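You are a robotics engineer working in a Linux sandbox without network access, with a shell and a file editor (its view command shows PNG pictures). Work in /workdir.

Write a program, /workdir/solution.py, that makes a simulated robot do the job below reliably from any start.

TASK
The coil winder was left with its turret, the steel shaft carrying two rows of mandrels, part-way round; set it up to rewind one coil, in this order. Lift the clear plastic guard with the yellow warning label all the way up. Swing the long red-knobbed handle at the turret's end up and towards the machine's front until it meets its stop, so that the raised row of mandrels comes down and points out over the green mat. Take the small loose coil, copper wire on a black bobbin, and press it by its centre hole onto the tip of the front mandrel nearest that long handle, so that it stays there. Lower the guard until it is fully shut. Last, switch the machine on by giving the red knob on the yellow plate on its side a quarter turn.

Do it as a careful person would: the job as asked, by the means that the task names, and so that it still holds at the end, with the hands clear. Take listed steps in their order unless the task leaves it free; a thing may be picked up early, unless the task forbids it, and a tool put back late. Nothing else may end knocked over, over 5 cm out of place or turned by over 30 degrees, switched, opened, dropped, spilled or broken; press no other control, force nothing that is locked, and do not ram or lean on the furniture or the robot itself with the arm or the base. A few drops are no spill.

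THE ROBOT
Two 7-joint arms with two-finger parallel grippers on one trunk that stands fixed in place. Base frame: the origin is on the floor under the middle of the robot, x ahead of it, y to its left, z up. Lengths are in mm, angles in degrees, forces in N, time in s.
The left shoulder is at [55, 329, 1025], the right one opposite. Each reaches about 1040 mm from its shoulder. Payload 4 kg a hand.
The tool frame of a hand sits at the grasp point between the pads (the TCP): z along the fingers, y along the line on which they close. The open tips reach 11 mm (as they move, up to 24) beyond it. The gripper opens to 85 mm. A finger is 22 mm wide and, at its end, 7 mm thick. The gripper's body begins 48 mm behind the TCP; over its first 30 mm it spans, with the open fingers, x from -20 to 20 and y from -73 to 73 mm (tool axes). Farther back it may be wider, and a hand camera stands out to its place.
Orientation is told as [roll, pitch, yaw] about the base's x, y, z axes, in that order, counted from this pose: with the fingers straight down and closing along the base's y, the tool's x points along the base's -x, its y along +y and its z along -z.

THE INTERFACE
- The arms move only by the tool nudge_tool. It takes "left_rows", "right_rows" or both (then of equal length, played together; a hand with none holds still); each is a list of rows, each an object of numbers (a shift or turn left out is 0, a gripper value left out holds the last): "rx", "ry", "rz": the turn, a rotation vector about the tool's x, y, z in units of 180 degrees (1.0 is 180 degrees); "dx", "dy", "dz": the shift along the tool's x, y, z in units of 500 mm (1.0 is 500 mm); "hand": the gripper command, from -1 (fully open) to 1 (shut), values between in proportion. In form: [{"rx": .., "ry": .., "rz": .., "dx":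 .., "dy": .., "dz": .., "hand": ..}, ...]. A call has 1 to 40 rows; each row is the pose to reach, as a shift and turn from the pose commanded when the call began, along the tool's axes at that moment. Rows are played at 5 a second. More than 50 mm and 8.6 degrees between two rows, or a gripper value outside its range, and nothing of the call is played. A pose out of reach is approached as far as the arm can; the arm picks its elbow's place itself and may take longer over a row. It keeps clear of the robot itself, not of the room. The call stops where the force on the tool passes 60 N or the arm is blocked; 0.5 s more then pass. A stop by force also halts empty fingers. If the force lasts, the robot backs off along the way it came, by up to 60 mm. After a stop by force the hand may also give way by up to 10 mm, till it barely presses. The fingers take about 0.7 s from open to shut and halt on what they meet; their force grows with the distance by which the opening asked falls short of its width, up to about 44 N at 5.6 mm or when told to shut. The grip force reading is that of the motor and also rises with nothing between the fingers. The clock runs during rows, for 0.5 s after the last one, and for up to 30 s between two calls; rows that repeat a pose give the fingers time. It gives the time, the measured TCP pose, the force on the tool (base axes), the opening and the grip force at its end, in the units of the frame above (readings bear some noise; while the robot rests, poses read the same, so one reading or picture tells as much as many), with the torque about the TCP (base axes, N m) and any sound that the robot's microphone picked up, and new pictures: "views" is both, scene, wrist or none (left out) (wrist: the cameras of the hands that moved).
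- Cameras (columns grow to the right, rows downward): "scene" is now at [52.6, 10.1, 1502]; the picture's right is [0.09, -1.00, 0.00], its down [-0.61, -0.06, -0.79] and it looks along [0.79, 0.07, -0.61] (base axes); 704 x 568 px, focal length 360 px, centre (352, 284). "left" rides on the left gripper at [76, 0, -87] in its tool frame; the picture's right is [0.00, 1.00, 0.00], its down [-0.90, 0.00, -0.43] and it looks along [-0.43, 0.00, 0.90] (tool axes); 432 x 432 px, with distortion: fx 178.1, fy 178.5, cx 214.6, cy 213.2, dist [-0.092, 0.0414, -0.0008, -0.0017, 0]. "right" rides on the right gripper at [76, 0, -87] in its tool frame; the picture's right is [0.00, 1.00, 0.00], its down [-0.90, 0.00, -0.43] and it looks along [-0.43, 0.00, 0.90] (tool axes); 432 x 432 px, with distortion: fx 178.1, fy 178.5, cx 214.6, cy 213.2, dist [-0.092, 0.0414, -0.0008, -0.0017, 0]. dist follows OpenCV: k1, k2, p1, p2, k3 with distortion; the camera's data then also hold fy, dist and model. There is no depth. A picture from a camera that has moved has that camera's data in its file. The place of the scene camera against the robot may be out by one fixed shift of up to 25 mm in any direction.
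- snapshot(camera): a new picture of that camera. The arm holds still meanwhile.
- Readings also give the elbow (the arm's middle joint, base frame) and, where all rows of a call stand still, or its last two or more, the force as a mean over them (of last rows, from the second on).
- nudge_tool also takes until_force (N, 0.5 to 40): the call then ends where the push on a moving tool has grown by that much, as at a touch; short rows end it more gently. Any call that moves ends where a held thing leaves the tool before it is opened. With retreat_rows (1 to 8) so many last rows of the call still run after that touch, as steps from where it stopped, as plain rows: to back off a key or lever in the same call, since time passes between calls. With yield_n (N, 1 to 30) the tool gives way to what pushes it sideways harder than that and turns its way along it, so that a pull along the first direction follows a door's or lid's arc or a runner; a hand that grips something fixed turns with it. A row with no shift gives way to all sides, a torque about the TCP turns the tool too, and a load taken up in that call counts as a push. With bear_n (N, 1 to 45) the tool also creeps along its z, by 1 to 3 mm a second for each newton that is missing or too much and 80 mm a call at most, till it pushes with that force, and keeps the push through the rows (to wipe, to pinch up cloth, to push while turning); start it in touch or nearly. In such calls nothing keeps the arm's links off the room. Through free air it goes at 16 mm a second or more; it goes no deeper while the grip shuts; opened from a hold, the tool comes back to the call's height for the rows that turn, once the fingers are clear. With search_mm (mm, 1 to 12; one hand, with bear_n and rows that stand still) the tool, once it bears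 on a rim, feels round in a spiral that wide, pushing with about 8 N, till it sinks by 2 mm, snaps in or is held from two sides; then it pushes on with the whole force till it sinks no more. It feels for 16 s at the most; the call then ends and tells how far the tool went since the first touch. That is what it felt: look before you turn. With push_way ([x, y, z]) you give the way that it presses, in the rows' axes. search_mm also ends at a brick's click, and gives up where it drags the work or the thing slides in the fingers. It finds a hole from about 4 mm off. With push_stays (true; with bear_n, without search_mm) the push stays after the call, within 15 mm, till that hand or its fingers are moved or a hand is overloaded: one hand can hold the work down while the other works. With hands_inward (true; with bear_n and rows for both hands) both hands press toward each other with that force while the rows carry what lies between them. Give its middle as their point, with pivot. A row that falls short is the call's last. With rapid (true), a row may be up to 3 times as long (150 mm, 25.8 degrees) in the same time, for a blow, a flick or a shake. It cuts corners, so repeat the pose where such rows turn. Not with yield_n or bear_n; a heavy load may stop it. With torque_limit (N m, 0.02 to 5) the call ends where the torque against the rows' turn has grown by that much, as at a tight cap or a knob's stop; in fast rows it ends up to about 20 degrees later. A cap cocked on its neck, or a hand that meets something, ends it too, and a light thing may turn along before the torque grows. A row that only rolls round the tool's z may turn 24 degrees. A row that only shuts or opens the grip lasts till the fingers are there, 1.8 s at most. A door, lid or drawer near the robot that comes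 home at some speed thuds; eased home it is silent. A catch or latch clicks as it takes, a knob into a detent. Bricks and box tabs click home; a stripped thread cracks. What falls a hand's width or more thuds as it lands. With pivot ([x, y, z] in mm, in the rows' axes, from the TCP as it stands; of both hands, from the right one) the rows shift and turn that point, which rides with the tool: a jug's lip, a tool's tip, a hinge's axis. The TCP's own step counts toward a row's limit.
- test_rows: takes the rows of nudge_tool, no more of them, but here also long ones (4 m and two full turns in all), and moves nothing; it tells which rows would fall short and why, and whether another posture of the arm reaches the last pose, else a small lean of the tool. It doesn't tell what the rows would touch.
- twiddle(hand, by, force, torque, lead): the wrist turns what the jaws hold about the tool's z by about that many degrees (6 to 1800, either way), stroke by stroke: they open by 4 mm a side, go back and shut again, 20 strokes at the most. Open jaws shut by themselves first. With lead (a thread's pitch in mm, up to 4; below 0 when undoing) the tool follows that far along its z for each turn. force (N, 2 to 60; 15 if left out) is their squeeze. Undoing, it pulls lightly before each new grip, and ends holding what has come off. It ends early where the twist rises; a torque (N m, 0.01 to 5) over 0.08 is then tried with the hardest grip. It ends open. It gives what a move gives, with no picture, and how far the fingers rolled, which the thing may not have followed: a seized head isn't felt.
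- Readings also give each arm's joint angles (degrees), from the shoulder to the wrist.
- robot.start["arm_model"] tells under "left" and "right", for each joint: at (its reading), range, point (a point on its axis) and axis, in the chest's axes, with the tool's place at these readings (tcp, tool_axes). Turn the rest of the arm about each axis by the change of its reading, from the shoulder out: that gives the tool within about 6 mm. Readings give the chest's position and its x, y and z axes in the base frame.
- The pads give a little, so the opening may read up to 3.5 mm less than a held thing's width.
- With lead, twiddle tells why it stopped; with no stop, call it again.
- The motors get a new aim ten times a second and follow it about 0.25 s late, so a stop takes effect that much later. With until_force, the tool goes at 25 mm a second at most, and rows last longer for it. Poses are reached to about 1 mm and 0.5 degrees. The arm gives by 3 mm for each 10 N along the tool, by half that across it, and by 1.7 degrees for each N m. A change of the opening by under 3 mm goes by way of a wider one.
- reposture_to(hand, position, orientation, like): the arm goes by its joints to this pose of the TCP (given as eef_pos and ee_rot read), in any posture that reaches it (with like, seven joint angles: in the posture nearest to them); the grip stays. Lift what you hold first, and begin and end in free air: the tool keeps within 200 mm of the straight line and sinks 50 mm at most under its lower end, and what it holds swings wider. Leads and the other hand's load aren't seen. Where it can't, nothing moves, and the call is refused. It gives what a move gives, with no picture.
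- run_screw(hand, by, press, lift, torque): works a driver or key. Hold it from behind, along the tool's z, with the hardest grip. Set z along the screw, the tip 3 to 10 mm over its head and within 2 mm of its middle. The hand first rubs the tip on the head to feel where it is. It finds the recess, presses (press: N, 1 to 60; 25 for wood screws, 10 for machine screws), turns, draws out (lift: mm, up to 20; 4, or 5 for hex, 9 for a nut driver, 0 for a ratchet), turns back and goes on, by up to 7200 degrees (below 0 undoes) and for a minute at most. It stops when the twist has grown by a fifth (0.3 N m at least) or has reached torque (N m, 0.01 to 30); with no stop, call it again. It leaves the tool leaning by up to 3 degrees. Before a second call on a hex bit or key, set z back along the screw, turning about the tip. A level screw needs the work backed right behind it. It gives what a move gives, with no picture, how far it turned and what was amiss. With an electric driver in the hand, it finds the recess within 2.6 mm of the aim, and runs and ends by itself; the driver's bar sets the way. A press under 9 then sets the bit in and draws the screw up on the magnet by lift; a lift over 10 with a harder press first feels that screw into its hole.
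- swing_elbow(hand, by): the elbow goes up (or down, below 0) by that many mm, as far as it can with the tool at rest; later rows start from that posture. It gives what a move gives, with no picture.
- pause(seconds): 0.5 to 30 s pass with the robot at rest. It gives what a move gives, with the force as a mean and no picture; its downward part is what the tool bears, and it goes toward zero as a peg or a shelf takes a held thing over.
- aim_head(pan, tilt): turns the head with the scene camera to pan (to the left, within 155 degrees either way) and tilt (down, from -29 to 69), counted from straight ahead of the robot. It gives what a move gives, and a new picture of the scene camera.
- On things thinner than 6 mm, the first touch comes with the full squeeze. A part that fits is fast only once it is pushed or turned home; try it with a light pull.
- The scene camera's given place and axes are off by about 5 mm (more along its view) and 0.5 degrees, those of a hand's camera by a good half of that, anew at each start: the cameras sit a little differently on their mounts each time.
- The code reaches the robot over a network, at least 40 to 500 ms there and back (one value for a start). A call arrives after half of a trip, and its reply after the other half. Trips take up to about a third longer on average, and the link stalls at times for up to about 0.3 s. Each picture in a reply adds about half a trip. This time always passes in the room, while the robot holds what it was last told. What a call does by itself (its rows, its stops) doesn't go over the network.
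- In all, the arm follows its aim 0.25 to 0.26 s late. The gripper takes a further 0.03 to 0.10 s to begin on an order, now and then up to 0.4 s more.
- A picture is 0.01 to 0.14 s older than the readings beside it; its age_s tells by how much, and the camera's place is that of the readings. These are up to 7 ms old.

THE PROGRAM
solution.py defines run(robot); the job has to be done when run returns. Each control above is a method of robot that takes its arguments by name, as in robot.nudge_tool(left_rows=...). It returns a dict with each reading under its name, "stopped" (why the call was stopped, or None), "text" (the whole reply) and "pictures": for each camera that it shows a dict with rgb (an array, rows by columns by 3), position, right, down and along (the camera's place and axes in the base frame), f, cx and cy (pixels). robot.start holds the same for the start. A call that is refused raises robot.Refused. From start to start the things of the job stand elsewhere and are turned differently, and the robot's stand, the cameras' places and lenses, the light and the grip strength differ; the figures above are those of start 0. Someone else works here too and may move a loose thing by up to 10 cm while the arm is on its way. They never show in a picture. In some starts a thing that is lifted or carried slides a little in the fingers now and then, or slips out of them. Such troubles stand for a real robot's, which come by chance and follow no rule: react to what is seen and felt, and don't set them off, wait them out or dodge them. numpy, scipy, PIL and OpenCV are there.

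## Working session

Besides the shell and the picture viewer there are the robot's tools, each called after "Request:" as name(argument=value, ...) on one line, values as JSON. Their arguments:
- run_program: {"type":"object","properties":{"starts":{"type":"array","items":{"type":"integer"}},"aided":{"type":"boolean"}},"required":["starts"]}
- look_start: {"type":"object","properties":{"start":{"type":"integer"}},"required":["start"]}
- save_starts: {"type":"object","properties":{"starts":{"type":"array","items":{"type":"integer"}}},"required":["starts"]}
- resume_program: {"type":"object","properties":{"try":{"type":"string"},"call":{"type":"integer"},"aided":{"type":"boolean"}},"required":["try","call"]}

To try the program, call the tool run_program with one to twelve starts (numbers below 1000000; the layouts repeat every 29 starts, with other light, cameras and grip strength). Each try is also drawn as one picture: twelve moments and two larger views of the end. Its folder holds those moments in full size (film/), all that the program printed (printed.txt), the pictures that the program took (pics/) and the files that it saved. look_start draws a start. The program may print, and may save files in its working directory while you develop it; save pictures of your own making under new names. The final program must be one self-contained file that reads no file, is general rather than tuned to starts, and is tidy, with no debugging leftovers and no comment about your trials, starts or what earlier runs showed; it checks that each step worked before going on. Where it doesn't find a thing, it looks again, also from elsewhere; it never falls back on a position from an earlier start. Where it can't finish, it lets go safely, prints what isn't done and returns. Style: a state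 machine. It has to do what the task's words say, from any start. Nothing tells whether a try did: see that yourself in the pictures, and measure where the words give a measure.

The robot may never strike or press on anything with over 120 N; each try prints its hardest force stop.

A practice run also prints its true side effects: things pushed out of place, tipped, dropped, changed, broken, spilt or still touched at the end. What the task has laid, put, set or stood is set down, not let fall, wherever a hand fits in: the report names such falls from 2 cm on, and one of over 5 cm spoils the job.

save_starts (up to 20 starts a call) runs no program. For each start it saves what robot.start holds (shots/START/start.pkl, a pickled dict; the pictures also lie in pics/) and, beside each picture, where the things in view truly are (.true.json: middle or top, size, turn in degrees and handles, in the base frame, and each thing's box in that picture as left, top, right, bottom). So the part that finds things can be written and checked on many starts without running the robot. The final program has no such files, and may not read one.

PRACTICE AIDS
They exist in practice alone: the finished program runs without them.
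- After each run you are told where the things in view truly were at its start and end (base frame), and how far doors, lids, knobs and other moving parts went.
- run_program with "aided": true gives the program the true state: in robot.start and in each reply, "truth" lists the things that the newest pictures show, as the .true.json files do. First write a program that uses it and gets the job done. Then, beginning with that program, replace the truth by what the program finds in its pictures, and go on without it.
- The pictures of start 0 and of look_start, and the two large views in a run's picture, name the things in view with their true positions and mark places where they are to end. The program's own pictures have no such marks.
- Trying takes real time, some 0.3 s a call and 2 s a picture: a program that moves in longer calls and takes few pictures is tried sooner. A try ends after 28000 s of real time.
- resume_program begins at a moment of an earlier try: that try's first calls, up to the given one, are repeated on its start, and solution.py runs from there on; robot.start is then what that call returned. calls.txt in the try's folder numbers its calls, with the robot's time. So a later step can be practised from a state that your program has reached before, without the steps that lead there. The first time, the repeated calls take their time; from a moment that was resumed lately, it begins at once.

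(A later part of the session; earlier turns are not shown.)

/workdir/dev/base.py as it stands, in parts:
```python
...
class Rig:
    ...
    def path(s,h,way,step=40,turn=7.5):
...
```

View /workdir/runs/032_start58/film.png

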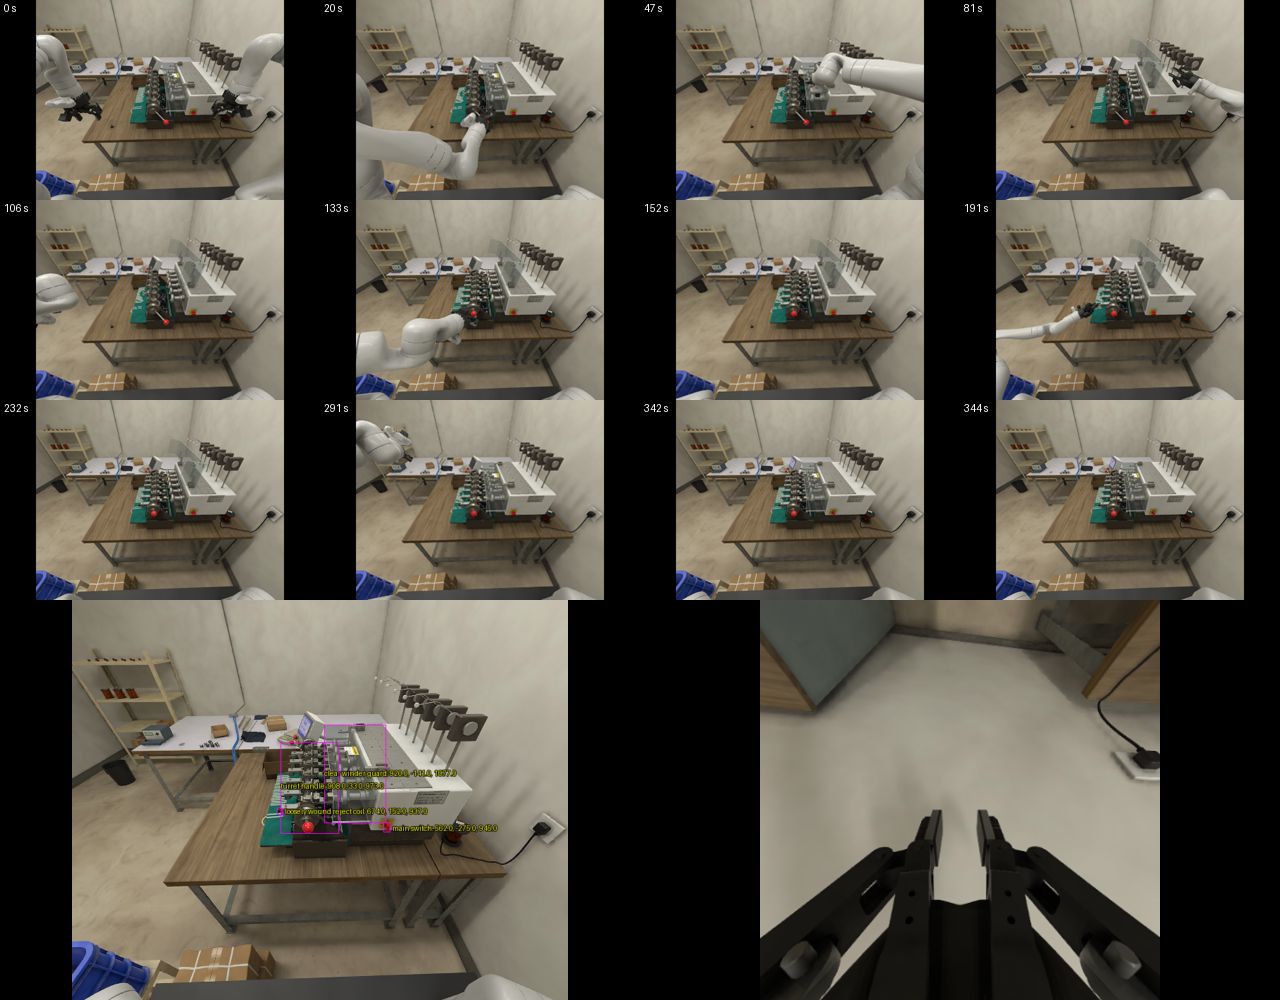

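View /workdir/runs/032_start68/film.png

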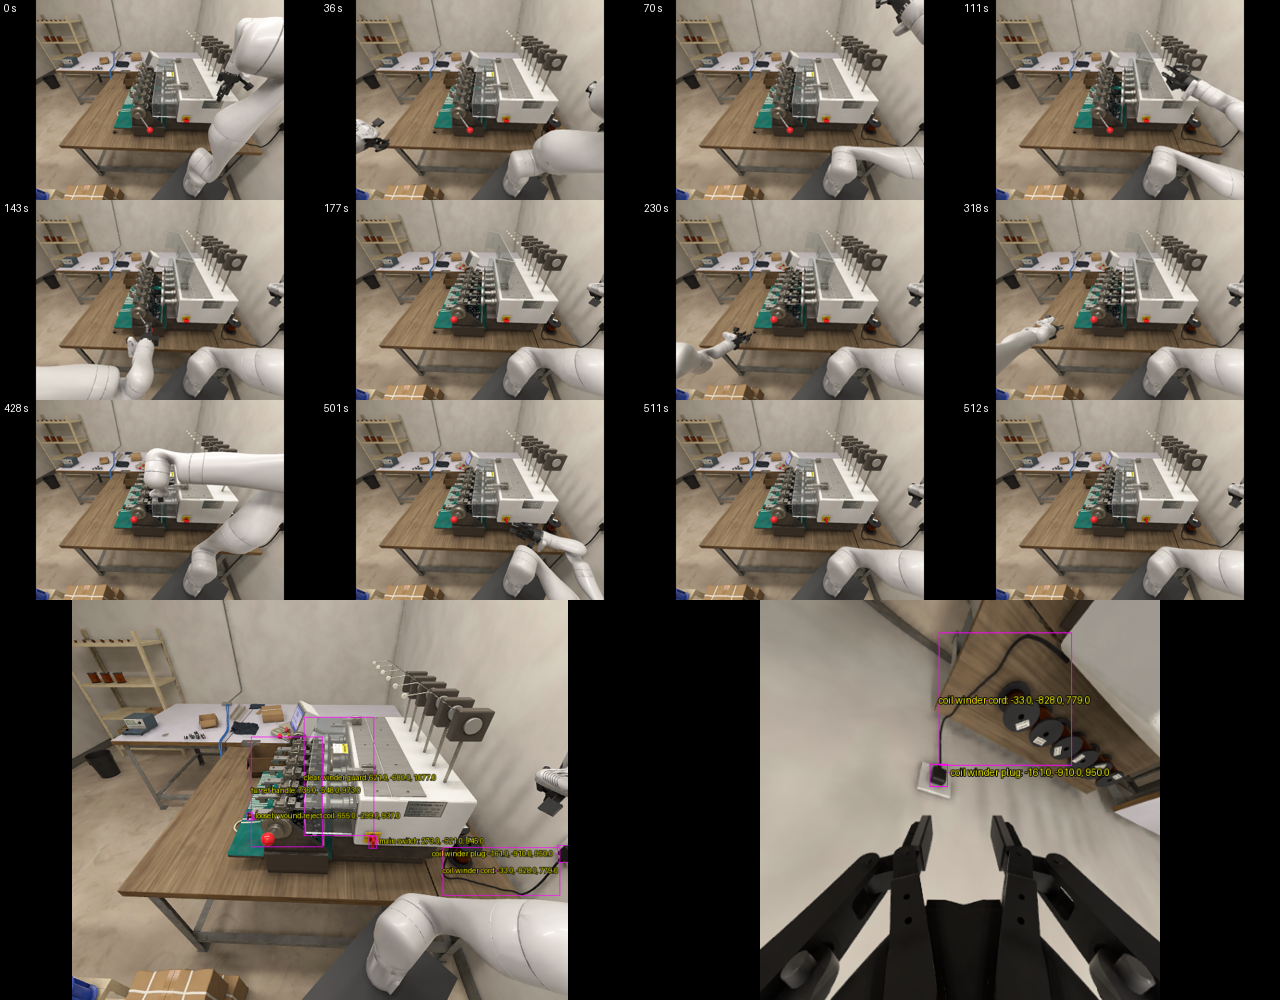

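```bash
cd /workdir && cat src/*.py | cmp - solution.py && echo same; grep -nE "#|\"\"\"" solution.py | grep -iE "trial|\bstart [0-9]|debug|todo|earlier run|layout" ; cat runs/032_start*/printed.txt | sort | uniq -c; cp solution.py v/final_032.py
```

```text
same
     12 Done: the turret is at its stop, the coil on its mandrel, the guard shut and the machine on.
```

Request:
run_program(starts=[29003,68009,203036,322227,435009,493102,580336,680242,754021,899228])

```text
start 29003: the program ran to its end; ended at 405 s after 141 calls; force stops 0; side effects: none; picture: runs/033_start29003/film.png
truly, at the start (base frame, mm): clear winder guard middle [920.0, -91.0, 1077.0], turned to -0.0 degrees (shut 0.0, open 100.0); turret handle middle [908.0, 82.0, 972.0], turned to 80.0 degrees (shut 0.0, open 180.0); loosely wound reject coil middle [624.0, 410.0, 719.0], turned -44.0 degrees; sixth side A mandrel top [674.0, 135.0, 1083.0], turned -180.0 degrees; main switch middle [562.0, -225.0, 945.0], turned to 0.0 degrees (shut 0.0, open 90.0); sixth winding flyer middle [674.0, -94.0, 1007.0], turned to 0.0 degrees (shut 0.0, open 360.0)
truly, at the end (base frame, mm): clear winder guard middle [920.0, -91.0, 1077.0], turned to -0.0 degrees (shut 0.0, open 100.0); turret handle middle [908.0, 83.0, 973.0], turned to 0.0 degrees (shut 0.0, open 180.0); loosely wound reject coil middle [674.0, 201.0, 937.0], turned 0.0 degrees; sixth side A mandrel top [674.0, 202.0, 941.0], turned -180.0 degrees; main switch middle [562.0, -225.0, 945.0], turned to 90.0 degrees (shut 0.0, open 90.0); open tin of degreasing paste middle [-400.0, -670.0, 876.0], turned -180.0 degrees
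truly, parts that move: clear winder guard turns from 0 (shut) to 100 (open) degrees: -0 at the start, -0 to 100 on the way, -0 at the end; turret handle turns from 0 (shut) to 180 (open) degrees: 80 at the start, -0 to 80 on the way, 0 at the end; main switch turns from 0 (shut) to 90 (open) degrees: 0 at the start, 0 to 90 on the way, 90 at the end; sixth winding flyer turns from 0 (shut) to 360 (open) degrees: 0 at the start, 0 to 0 on the way, 0 at the end; fifth winding flyer turns from 0 (shut) to 360 (open) degrees: 0 at the start, 0 to 0 on the way, 0 at the end; fourth winding flyer turns from 0 (shut) to 360 (open) degrees: 0 at the start, 0 to 0 on the way, 0 at the end; third winding flyer turns from 0 (shut) to 360 (open) degrees: 0 at the start, 0 to 0 on the way, 0 at the end; second winding flyer turns from 0 (shut) to 360 (open) degrees: 0 at the start, 0 to 0 on the way, 0 at the end
Done: the turret is at its stop, the coil on its mandrel, the guard shut and the machine on.

start 68009: the program ran to its end; ended at 355 s after 140 calls; force stops 0; side effects: none; picture: runs/033_start68009/film.png
truly, at the start (base frame, mm): clear winder guard middle [920.0, -141.0, 1077.0], turned to -0.0 degrees (shut 0.0, open 100.0); turret handle middle [908.0, 32.0, 972.0], turned to 80.0 degrees (shut 0.0, open 180.0); loosely wound reject coil middle [606.0, 403.0, 719.0], turned 73.0 degrees; sixth side A mandrel top [674.0, 85.0, 1083.0], turned -180.0 degrees; main switch middle [562.0, -275.0, 945.0], turned to 0.0 degrees (shut 0.0, open 90.0); sixth winding flyer middle [674.0, -144.0, 1007.0], turned to 0.0 degrees (shut 0.0, open 360.0)
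truly, at the end (base frame, mm): clear winder guard middle [920.0, -141.0, 1077.0], turned to -0.0 degrees (shut 0.0, open 100.0); turret handle middle [908.0, 33.0, 973.0], turned to 0.2 degrees (shut 0.0, open 180.0); loosely wound reject coil middle [674.0, 152.0, 937.0], turned -90.0 degrees; sixth side A mandrel top [674.0, 152.0, 941.0], turned -180.0 degrees; main switch middle [562.0, -275.0, 945.0], turned to 90.0 degrees (shut 0.0, open 90.0)
truly, parts that move: clear winder guard turns from 0 (shut) to 100 (open) degrees: -0 at the start, -0 to 100 on the way, -0 at the end; turret handle turns from 0 (shut) to 180 (open) degrees: 80 at the start, -0 to 80 on the way, 0.2 at the end; main switch turns from 0 (shut) to 90 (open) degrees: 0 at the start, 0 to 90 on the way, 90 at the end; sixth winding flyer turns from 0 (shut) to 360 (open) degrees: 0 at the start, 0 to 0 on the way, 0 at the end; fifth winding flyer turns from 0 (shut) to 360 (open) degrees: 0 at the start, 0 to 0 on the way, 0 at the end; fourth winding flyer turns from 0 (shut) to 360 (open) degrees: 0 at the start, 0 to 0 on the way, 0 at the end; third winding flyer turns from 0 (shut) to 360 (open) degrees: 0 at the start, 0 to 0 on the way, 0 at the end; second winding flyer turns from 0 (shut) to 360 (open) degrees: 0 at the start, 0 to 0 on the way, 0 at the end
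Done: the turret is at its stop, the coil on its mandrel, the guard shut and the machine on.

start 203036: the program ran to its end; ended at 424 s after 163 calls; force stops 0; side effects: none; picture: runs/033_start203036/film.png
truly, at the start (base frame, mm): clear winder guard middle [920.0, -91.0, 1077.0], turned to -0.0 degrees (shut 0.0, open 100.0); turret handle middle [908.0, 82.0, 972.0], turned to 80.0 degrees (shut 0.0, open 180.0); loosely wound reject coil middle [584.0, 475.0, 719.0], turned -144.0 degrees; sixth side A mandrel top [674.0, 135.0, 1083.0], turned -180.0 degrees; main switch middle [562.0, -225.0, 945.0], turned to 0.0 degrees (shut 0.0, open 90.0); sixth winding flyer middle [674.0, -94.0, 1007.0], turned to 0.0 degrees (shut 0.0, open 360.0)
truly, at the end (base frame, mm): clear winder guard middle [920.0, -91.0, 1077.0], turned to -0.0 degrees (shut 0.0, open 100.0); turret handle middle [908.0, 83.0, 973.0], turned to 0.1 degrees (shut 0.0, open 180.0); loosely wound reject coil middle [674.0, 202.0, 937.0], turned 180.0 degrees; sixth side A mandrel top [674.0, 202.0, 941.0], turned -180.0 degrees; main switch middle [562.0, -225.0, 945.0], turned to 90.0 degrees (shut 0.0, open 90.0); open tin of degreasing paste middle [-400.0, -670.0, 876.0], turned -180.0 degrees
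truly, parts that move: clear winder guard turns from 0 (shut) to 100 (open) degrees: -0 at the start, -0 to 100 on the way, -0 at the end; turret handle turns from 0 (shut) to 180 (open) degrees: 80 at the start, -0 to 80 on the way, 0.1 at the end; main switch turns from 0 (shut) to 90 (open) degrees: 0 at the start, 0 to 90 on the way, 90 at the end; sixth winding flyer turns from 0 (shut) to 360 (open) degrees: 0 at the start, 0 to 0 on the way, 0 at the end; fifth winding flyer turns from 0 (shut) to 360 (open) degrees: 0 at the start, 0 to 0 on the way, 0 at the end; fourth winding flyer turns from 0 (shut) to 360 (open) degrees: 0 at the start, 0 to 0 on the way, 0 at the end; third winding flyer turns from 0 (shut) to 360 (open) degrees: 0 at the start, 0 to 0 on the way, 0 at the end; second winding flyer turns from 0 (shut) to 360 (open) degrees: 0 at the start, 0 to 0 on the way, 0 at the end
Trouble with lifting the guard: the bow was not brought home: stopped in row 19 (right hand): the held thing left the tool; the commanded pose is now the measured one
Done: the turret is at its stop, the coil on its mandrel, the guard shut and the machine on.

start 322227: the program ran to its end; ended at 347 s after 139 calls; force stops 0; side effects: none; picture: runs/033_start322227/film.png
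truly, at the start (base frame, mm): clear winder guard middle [920.0, -141.0, 1077.0], turned to -0.0 degrees (shut 0.0, open 100.0); turret handle middle [908.0, 32.0, 972.0], turned to 80.0 degrees (shut 0.0, open 180.0); loosely wound reject coil middle [596.0, 304.0, 719.0], turned -109.0 degrees; sixth side A mandrel top [674.0, 85.0, 1083.0], turned -180.0 degrees; main switch middle [562.0, -275.0, 945.0], turned to 0.0 degrees (shut 0.0, open 90.0); sixth winding flyer middle [674.0, -144.0, 1007.0], turned to 0.0 degrees (shut 0.0, open 360.0)
truly, at the end (base frame, mm): clear winder guard middle [920.0, -141.0, 1077.0], turned to -0.0 degrees (shut 0.0, open 100.0); turret handle middle [908.0, 33.0, 973.0], turned to 0.0 degrees (shut 0.0, open 180.0); loosely wound reject coil middle [674.0, 151.0, 937.0], turned 92.0 degrees; sixth side A mandrel top [674.0, 152.0, 941.0], turned -180.0 degrees; main switch middle [562.0, -275.0, 945.0], turned to 90.0 degrees (shut 0.0, open 90.0)
truly, parts that move: clear winder guard turns from 0 (shut) to 100 (open) degrees: -0 at the start, -0 to 100 on the way, -0 at the end; turret handle turns from 0 (shut) to 180 (open) degrees: 80 at the start, 0 to 80 on the way, 0 at the end; main switch turns from 0 (shut) to 90 (open) degrees: 0 at the start, 0 to 90 on the way, 90 at the end; sixth winding flyer turns from 0 (shut) to 360 (open) degrees: 0 at the start, 0 to 0 on the way, 0 at the end; fifth winding flyer turns from 0 (shut) to 360 (open) degrees: 0 at the start, 0 to 0 on the way, 0 at the end; fourth winding flyer turns from 0 (shut) to 360 (open) degrees: 0 at the start, 0 to 0 on the way, 0 at the end; third winding flyer turns from 0 (shut) to 360 (open) degrees: 0 at the start, 0 to 0 on the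 way, 0 at the end; second winding flyer turns from 0 (shut) to 360 (open) degrees: 0 at the start, 0 to 0 on the way, 0 at the end
Done: the turret is at its stop, the coil on its mandrel, the guard shut and the machine on.

start 435009: the program ran to its end; ended at 346 s after 137 calls; force stops 0; side effects: none; picture: runs/033_start435009/film.png
truly, at the start (base frame, mm): clear winder guard middle [970.0, -141.0, 1077.0], turned to -0.0 degrees (shut 0.0, open 100.0); turret handle middle [958.0, 32.0, 972.0], turned to 80.0 degrees (shut 0.0, open 180.0); loosely wound reject coil middle [663.0, 323.0, 719.0], turned -157.0 degrees; sixth side A mandrel top [724.0, 85.0, 1083.0], turned -180.0 degrees; main switch middle [612.0, -275.0, 945.0], turned to 0.0 degrees (shut 0.0, open 90.0); sixth winding flyer middle [724.0, -144.0, 1007.0], turned to 0.0 degrees (shut 0.0, open 360.0)
truly, at the end (base frame, mm): clear winder guard middle [970.0, -141.0, 1077.0], turned to -0.0 degrees (shut 0.0, open 100.0); turret handle middle [958.0, 33.0, 973.0], turned to 0.0 degrees (shut 0.0, open 180.0); loosely wound reject coil middle [724.0, 151.0, 937.0], turned 89.0 degrees; sixth side A mandrel top [724.0, 152.0, 941.0], turned -180.0 degrees; main switch middle [612.0, -275.0, 945.0], turned to 90.0 degrees (shut 0.0, open 90.0)
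truly, parts that move: clear winder guard turns from 0 (shut) to 100 (open) degrees: -0 at the start, -0 to 100 on the way, -0 at the end; turret handle turns from 0 (shut) to 180 (open) degrees: 80 at the start, -0 to 80.5 on the way, 0 at the end; main switch turns from 0 (shut) to 90 (open) degrees: 0 at the start, 0 to 90 on the way, 90 at the end; sixth winding flyer turns from 0 (shut) to 360 (open) degrees: 0 at the start, 0 to 0 on the way, 0 at the end; fifth winding flyer turns from 0 (shut) to 360 (open) degrees: 0 at the start, 0 to 0 on the way, 0 at the end; fourth winding flyer turns from 0 (shut) to 360 (open) degrees: 0 at the start, 0 to 0 on the way, 0 at the end; third winding flyer turns from 0 (shut) to 360 (open) degrees: 0 at the start, 0 to 0 on the way, 0 at the end; second winding flyer turns from 0 (shut) to 360 (open) degrees: 0 at the start, 0 to 0 on the way, 0 at the end
Done: the turret is at its stop, the coil on its mandrel, the guard shut and the machine on.

start 493102: the program ran to its end; ended at 397 s after 143 calls; force stops 0; side effects: none; picture: runs/033_start493102/film.png
truly, at the start (base frame, mm): clear winder guard middle [970.0, -41.0, 1077.0], turned to -0.0 degrees (shut 0.0, open 100.0); turret handle middle [958.0, 132.0, 972.0], turned to 80.0 degrees (shut 0.0, open 180.0); loosely wound reject coil middle [671.0, 422.0, 719.0], turned -142.0 degrees; sixth side A mandrel top [724.0, 185.0, 1083.0], turned -180.0 degrees; main switch middle [612.0, -175.0, 945.0], turned to 0.0 degrees (shut 0.0, open 90.0)
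truly, at the end (base frame, mm): clear winder guard middle [970.0, -41.0, 1077.0], turned to -0.0 degrees (shut 0.0, open 100.0); turret handle middle [958.0, 133.0, 973.0], turned to 0.0 degrees (shut 0.0, open 180.0); loosely wound reject coil middle [724.0, 252.0, 937.0], turned 97.0 degrees; sixth side A mandrel top [724.0, 252.0, 941.0], turned -180.0 degrees; main switch middle [612.0, -175.0, 945.0], turned to 90.0 degrees (shut 0.0, open 90.0); open tin of degreasing paste middle [-350.0, -620.0, 876.0], turned -180.0 degrees; oil can middle [-610.0, -580.0, 953.0], turned -160.0 degrees
truly, parts that move: clear winder guard turns from 0 (shut) to 100 (open) degrees: -0 at the start, -0 to 100 on the way, -0 at the end; turret handle turns from 0 (shut) to 180 (open) degrees: 80 at the start, -0 to 80 on the way, 0 at the end; main switch turns from 0 (shut) to 90 (open) degrees: 0 at the start, 0 to 90 on the way, 90 at the end; sixth winding flyer turns from 0 (shut) to 360 (open) degrees: 0 at the start, 0 to 0 on the way, 0 at the end; fifth winding flyer turns from 0 (shut) to 360 (open) degrees: 0 at the start, 0 to 0 on the way, 0 at the end; fourth winding flyer turns from 0 (shut) to 360 (open) degrees: 0 at the start, 0 to 0 on the way, 0 at the end; third winding flyer turns from 0 (shut) to 360 (open) degrees: 0 at the start, 0 to 0 on the way, 0 at the end; second winding flyer turns from 0 (shut) to 360 (open) degrees: 0 at the start, 0 to 0 on the way, 0 at the end
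Done: the turret is at its stop, the coil on its mandrel, the guard shut and the machine on.

start 580336: the program ran to its end; ended at 453 s after 151 calls; force stops 0; side effects: none; picture: runs/033_start580336/film.png
truly, at the start (base frame, mm): clear winder guard middle [970.0, -41.0, 1077.0], turned to -0.0 degrees (shut 0.0, open 100.0); turret handle middle [958.0, 132.0, 972.0], turned to 80.0 degrees (shut 0.0, open 180.0); loosely wound reject coil middle [641.0, 429.0, 719.0], turned -61.0 degrees; sixth side A mandrel top [724.0, 185.0, 1083.0], turned -180.0 degrees; main switch middle [612.0, -175.0, 945.0], turned to 0.0 degrees (shut 0.0, open 90.0)
truly, at the end (base frame, mm): clear winder guard middle [970.0, -41.0, 1077.0], turned to -0.0 degrees (shut 0.0, open 100.0); turret handle middle [958.0, 133.0, 973.0], turned to 0.0 degrees (shut 0.0, open 180.0); loosely wound reject coil middle [724.0, 252.0, 937.0], turned 92.0 degrees; sixth side A mandrel top [724.0, 252.0, 941.0], turned -180.0 degrees; main switch middle [612.0, -175.0, 945.0], turned to 90.0 degrees (shut 0.0, open 90.0); open tin of degreasing paste middle [-350.0, -620.0, 876.0], turned -180.0 degrees; oil can middle [-610.0, -580.0, 953.0], turned -160.0 degrees
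truly, parts that move: clear winder guard turns from 0 (shut) to 100 (open) degrees: -0 at the start, -0 to 100 on the way, -0 at the end; turret handle turns from 0 (shut) to 180 (open) degrees: 80 at the start, -0 to 80.1 on the way, 0 at the end; main switch turns from 0 (shut) to 90 (open) degrees: 0 at the start, 0 to 90 on the way, 90 at the end; sixth winding flyer turns from 0 (shut) to 360 (open) degrees: 0 at the start, 0 to 0 on the way, 0 at the end; fifth winding flyer turns from 0 (shut) to 360 (open) degrees: 0 at the start, 0 to 0 on the way, 0 at the end; fourth winding flyer turns from 0 (shut) to 360 (open) degrees: 0 at the start, 0 to 0 on the way, 0 at the end; third winding flyer turns from 0 (shut) to 360 (open) degrees: 0 at the start, 0 to 0 on the way, 0 at the end; second winding flyer turns from 0 (shut) to 360 (open) degrees: 0 at the start, 0 to 0 on the way, 0 at the end
Done: the turret is at its stop, the coil on its mandrel, the guard shut and the machine on.

start 680242: the program ran to its end; ended at 370 s after 139 calls; force stops 0; side effects: none; picture: runs/033_start680242/film.png
truly, at the start (base frame, mm): clear winder guard middle [920.0, -41.0, 1077.0], turned to -0.0 degrees (shut 0.0, open 100.0); turret handle middle [908.0, 132.0, 972.0], turned to 80.0 degrees (shut 0.0, open 180.0); loosely wound reject coil middle [601.0, 397.0, 719.0], turned -133.0 degrees; sixth side A mandrel top [674.0, 185.0, 1083.0], turned -180.0 degrees; main switch middle [562.0, -175.0, 945.0], turned to 0.0 degrees (shut 0.0, open 90.0); sixth winding flyer middle [674.0, -44.0, 1007.0], turned to 0.0 degrees (shut 0.0, open 360.0)
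truly, at the end (base frame, mm): clear winder guard middle [920.0, -41.0, 1077.0], turned to -0.0 degrees (shut 0.0, open 100.0); turret handle middle [908.0, 133.0, 973.0], turned to 0.0 degrees (shut 0.0, open 180.0); loosely wound reject coil middle [674.0, 251.0, 937.0], turned 87.0 degrees; sixth side A mandrel top [674.0, 252.0, 941.0], turned -180.0 degrees; main switch middle [562.0, -175.0, 945.0], turned to 90.0 degrees (shut 0.0, open 90.0); open tin of degreasing paste middle [-400.0, -620.0, 876.0], turned -180.0 degrees
truly, parts that move: clear winder guard turns from 0 (shut) to 100 (open) degrees: -0 at the start, -0 to 100 on the way, -0 at the end; turret handle turns from 0 (shut) to 180 (open) degrees: 80 at the start, -0 to 80 on the way, 0 at the end; main switch turns from 0 (shut) to 90 (open) degrees: 0 at the start, 0 to 90 on the way, 90 at the end; sixth winding flyer turns from 0 (shut) to 360 (open) degrees: 0 at the start, 0 to 0 on the way, 0 at the end; fifth winding flyer turns from 0 (shut) to 360 (open) degrees: 0 at the start, 0 to 0 on the way, 0 at the end; fourth winding flyer turns from 0 (shut) to 360 (open) degrees: 0 at the start, 0 to 0 on the way, 0 at the end; third winding flyer turns from 0 (shut) to 360 (open) degrees: 0 at the start, 0 to 0 on the way, 0 at the end; second winding flyer turns from 0 (shut) to 360 (open) degrees: 0 at the start, 0 to 0 on the way, 0 at the end
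Done: the turret is at its stop, the coil on its mandrel, the guard shut and the machine on.

start 754021: the program ran to its end; ended at 393 s after 143 calls; force stops 0; side effects: none; picture: runs/033_start754021/film.png
truly, at the start (base frame, mm): clear winder guard middle [920.0, -41.0, 1077.0], turned to -0.0 degrees (shut 0.0, open 100.0); turret handle middle [908.0, 132.0, 972.0], turned to 80.0 degrees (shut 0.0, open 180.0); loosely wound reject coil middle [602.0, 549.0, 719.0], turned 70.0 degrees; sixth side A mandrel top [674.0, 185.0, 1083.0], turned -180.0 degrees; main switch middle [562.0, -175.0, 945.0], turned to 0.0 degrees (shut 0.0, open 90.0); sixth winding flyer middle [674.0, -44.0, 1007.0], turned to 0.0 degrees (shut 0.0, open 360.0)
truly, at the end (base frame, mm): clear winder guard middle [920.0, -41.0, 1077.0], turned to -0.0 degrees (shut 0.0, open 100.0); turret handle middle [908.0, 133.0, 973.0], turned to 0.0 degrees (shut 0.0, open 180.0); loosely wound reject coil middle [674.0, 252.0, 937.0], turned -78.0 degrees; sixth side A mandrel top [674.0, 252.0, 941.0], turned -180.0 degrees; main switch middle [562.0, -175.0, 945.0], turned to 90.0 degrees (shut 0.0, open 90.0); open tin of degreasing paste middle [-400.0, -620.0, 876.0], turned -180.0 degrees
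truly, parts that move: clear winder guard turns from 0 (shut) to 100 (open) degrees: -0 at the start, -0 to 100 on the way, -0 at the end; turret handle turns from 0 (shut) to 180 (open) degrees: 80 at the start, 0 to 80 on the way, 0 at the end; main switch turns from 0 (shut) to 90 (open) degrees: 0 at the start, 0 to 90 on the way, 90 at the end; sixth winding flyer turns from 0 (shut) to 360 (open) degrees: 0 at the start, 0 to 0 on the way, 0 at the end; fifth winding flyer turns from 0 (shut) to 360 (open) degrees: 0 at the start, 0 to 0 on the way, 0 at the end; fourth winding flyer turns from 0 (shut) to 360 (open) degrees: 0 at the start, 0 to 0 on the way, 0 at the end; third winding flyer turns from 0 (shut) to 360 (open) degrees: 0 at the start, 0 to 0 on the way, 0 at the end; second winding flyer turns from 0 (shut) to 360 (open) degrees: 0 at the start, 0 to 0 on the way, 0 at the end
Done: the turret is at its stop, the coil on its mandrel, the guard shut and the machine on.

start 899228: the program ran to its end; ended at 412 s after 146 calls; force stops 0; side effects: none; picture: runs/033_start899228/film.png
truly, at the start (base frame, mm): clear winder guard middle [920.0, -41.0, 1077.0], turned to -0.0 degrees (shut 0.0, open 100.0); turret handle middle [908.0, 132.0, 972.0], turned to 80.0 degrees (shut 0.0, open 180.0); loosely wound reject coil middle [615.0, 383.0, 719.0], turned -163.0 degrees; sixth side A mandrel top [674.0, 185.0, 1083.0], turned -180.0 degrees; main switch middle [562.0, -175.0, 945.0], turned to 0.0 degrees (shut 0.0, open 90.0); sixth winding flyer middle [674.0, -44.0, 1007.0], turned to 0.0 degrees (shut 0.0, open 360.0)
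truly, at the end (base frame, mm): clear winder guard middle [920.0, -41.0, 1077.0], turned to -0.0 degrees (shut 0.0, open 100.0); turret handle middle [908.0, 133.0, 973.0], turned to 0.2 degrees (shut 0.0, open 180.0); loosely wound reject coil middle [674.0, 252.0, 937.0], turned 111.0 degrees; sixth side A mandrel top [674.0, 252.0, 941.0], turned -180.0 degrees; main switch middle [562.0, -175.0, 945.0], turned to 90.0 degrees (shut 0.0, open 90.0); open tin of degreasing paste middle [-400.0, -620.0, 876.0], turned -180.0 degrees
truly, parts that move: clear winder guard turns from 0 (shut) to 100 (open) degrees: -0 at the start, -0 to 100 on the way, -0 at the end; turret handle turns from 0 (shut) to 180 (open) degrees: 80 at the start, -0 to 80.1 on the way, 0.2 at the end; main switch turns from 0 (shut) to 90 (open) degrees: 0 at the start, 0 to 90 on the way, 90 at the end; sixth winding flyer turns from 0 (shut) to 360 (open) degrees: 0 at the start, 0 to 0 on the way, 0 at the end; fifth winding flyer turns from 0 (shut) to 360 (open) degrees: 0 at the start, 0 to 0 on the way, 0 at the end; fourth winding flyer turns from 0 (shut) to 360 (open) degrees: 0 at the start, 0 to 0 on the way, 0 at the end; third winding flyer turns from 0 (shut) to 360 (open) degrees: 0 at the start, 0 to 0 on the way, 0 at the end; second winding flyer turns from 0 (shut) to 360 (open) degrees: 0 at the start, 0 to 0 on the way, 0 at the end
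Done: the turret is at its stop, the coil on its mandrel, the guard shut and the machine on.
```

```bash
cd /workdir && ls runs/033_start203036/pics/*.png | head -16 | xargs -n1 basename | tr '\n' ' '; python3 - <<'E'
import glob,cv2,numpy as np,os
f=sorted(glob.glob('/workdir/runs/033_start203036/pics/*.png'))[4:12]
ims=[]
for p in f:
    im=cv2.imread(p); im=cv2.resize(im,(int(im.shape[1]*320/im.shape[0]),320)); pad=np.zeros((320,400,3),np.uint8); pad[:,:im.shape[1]]=im[:,:400]
    cv2.putText(pad,os.path.basename(p),(5,18),0,0.6,(0,255,255),2); ims.append(pad)
cv2.imwrite('/workdir/v/slip203036.png',np.vstack([np.hstack(ims[:4]),np.hstack(ims[4:8])]))
E
cmp solution.py v/final_032.py && echo unchanged
```

```text
000_left.png 000_right.png 000_scene.png 001_scene.png 002_left.png 003_right.png 021_left.png 033_right.png 041_right.png 042_scene.png 052_scene.png 058_right.png 073_right.png 074_scene.png 080_scene.png 087_left.png unchanged
```

View /workdir/v/slip203036.png

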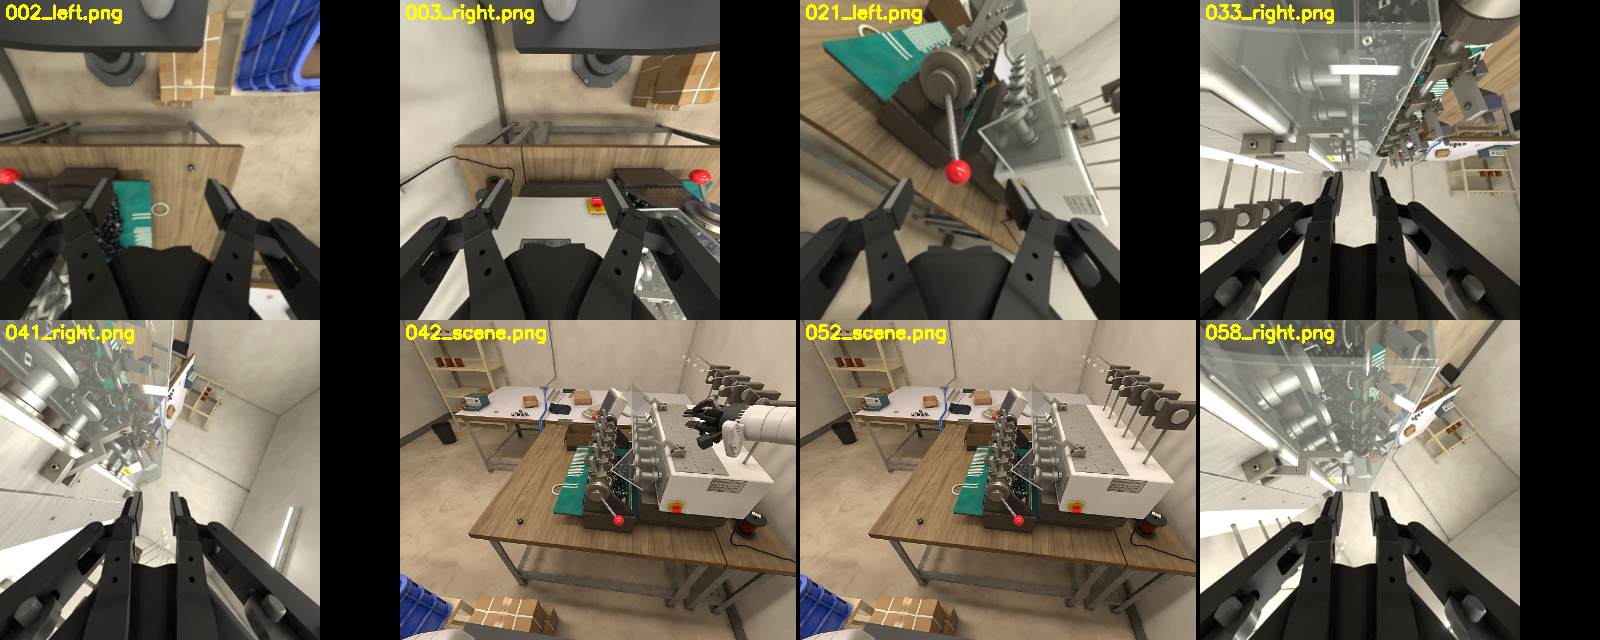

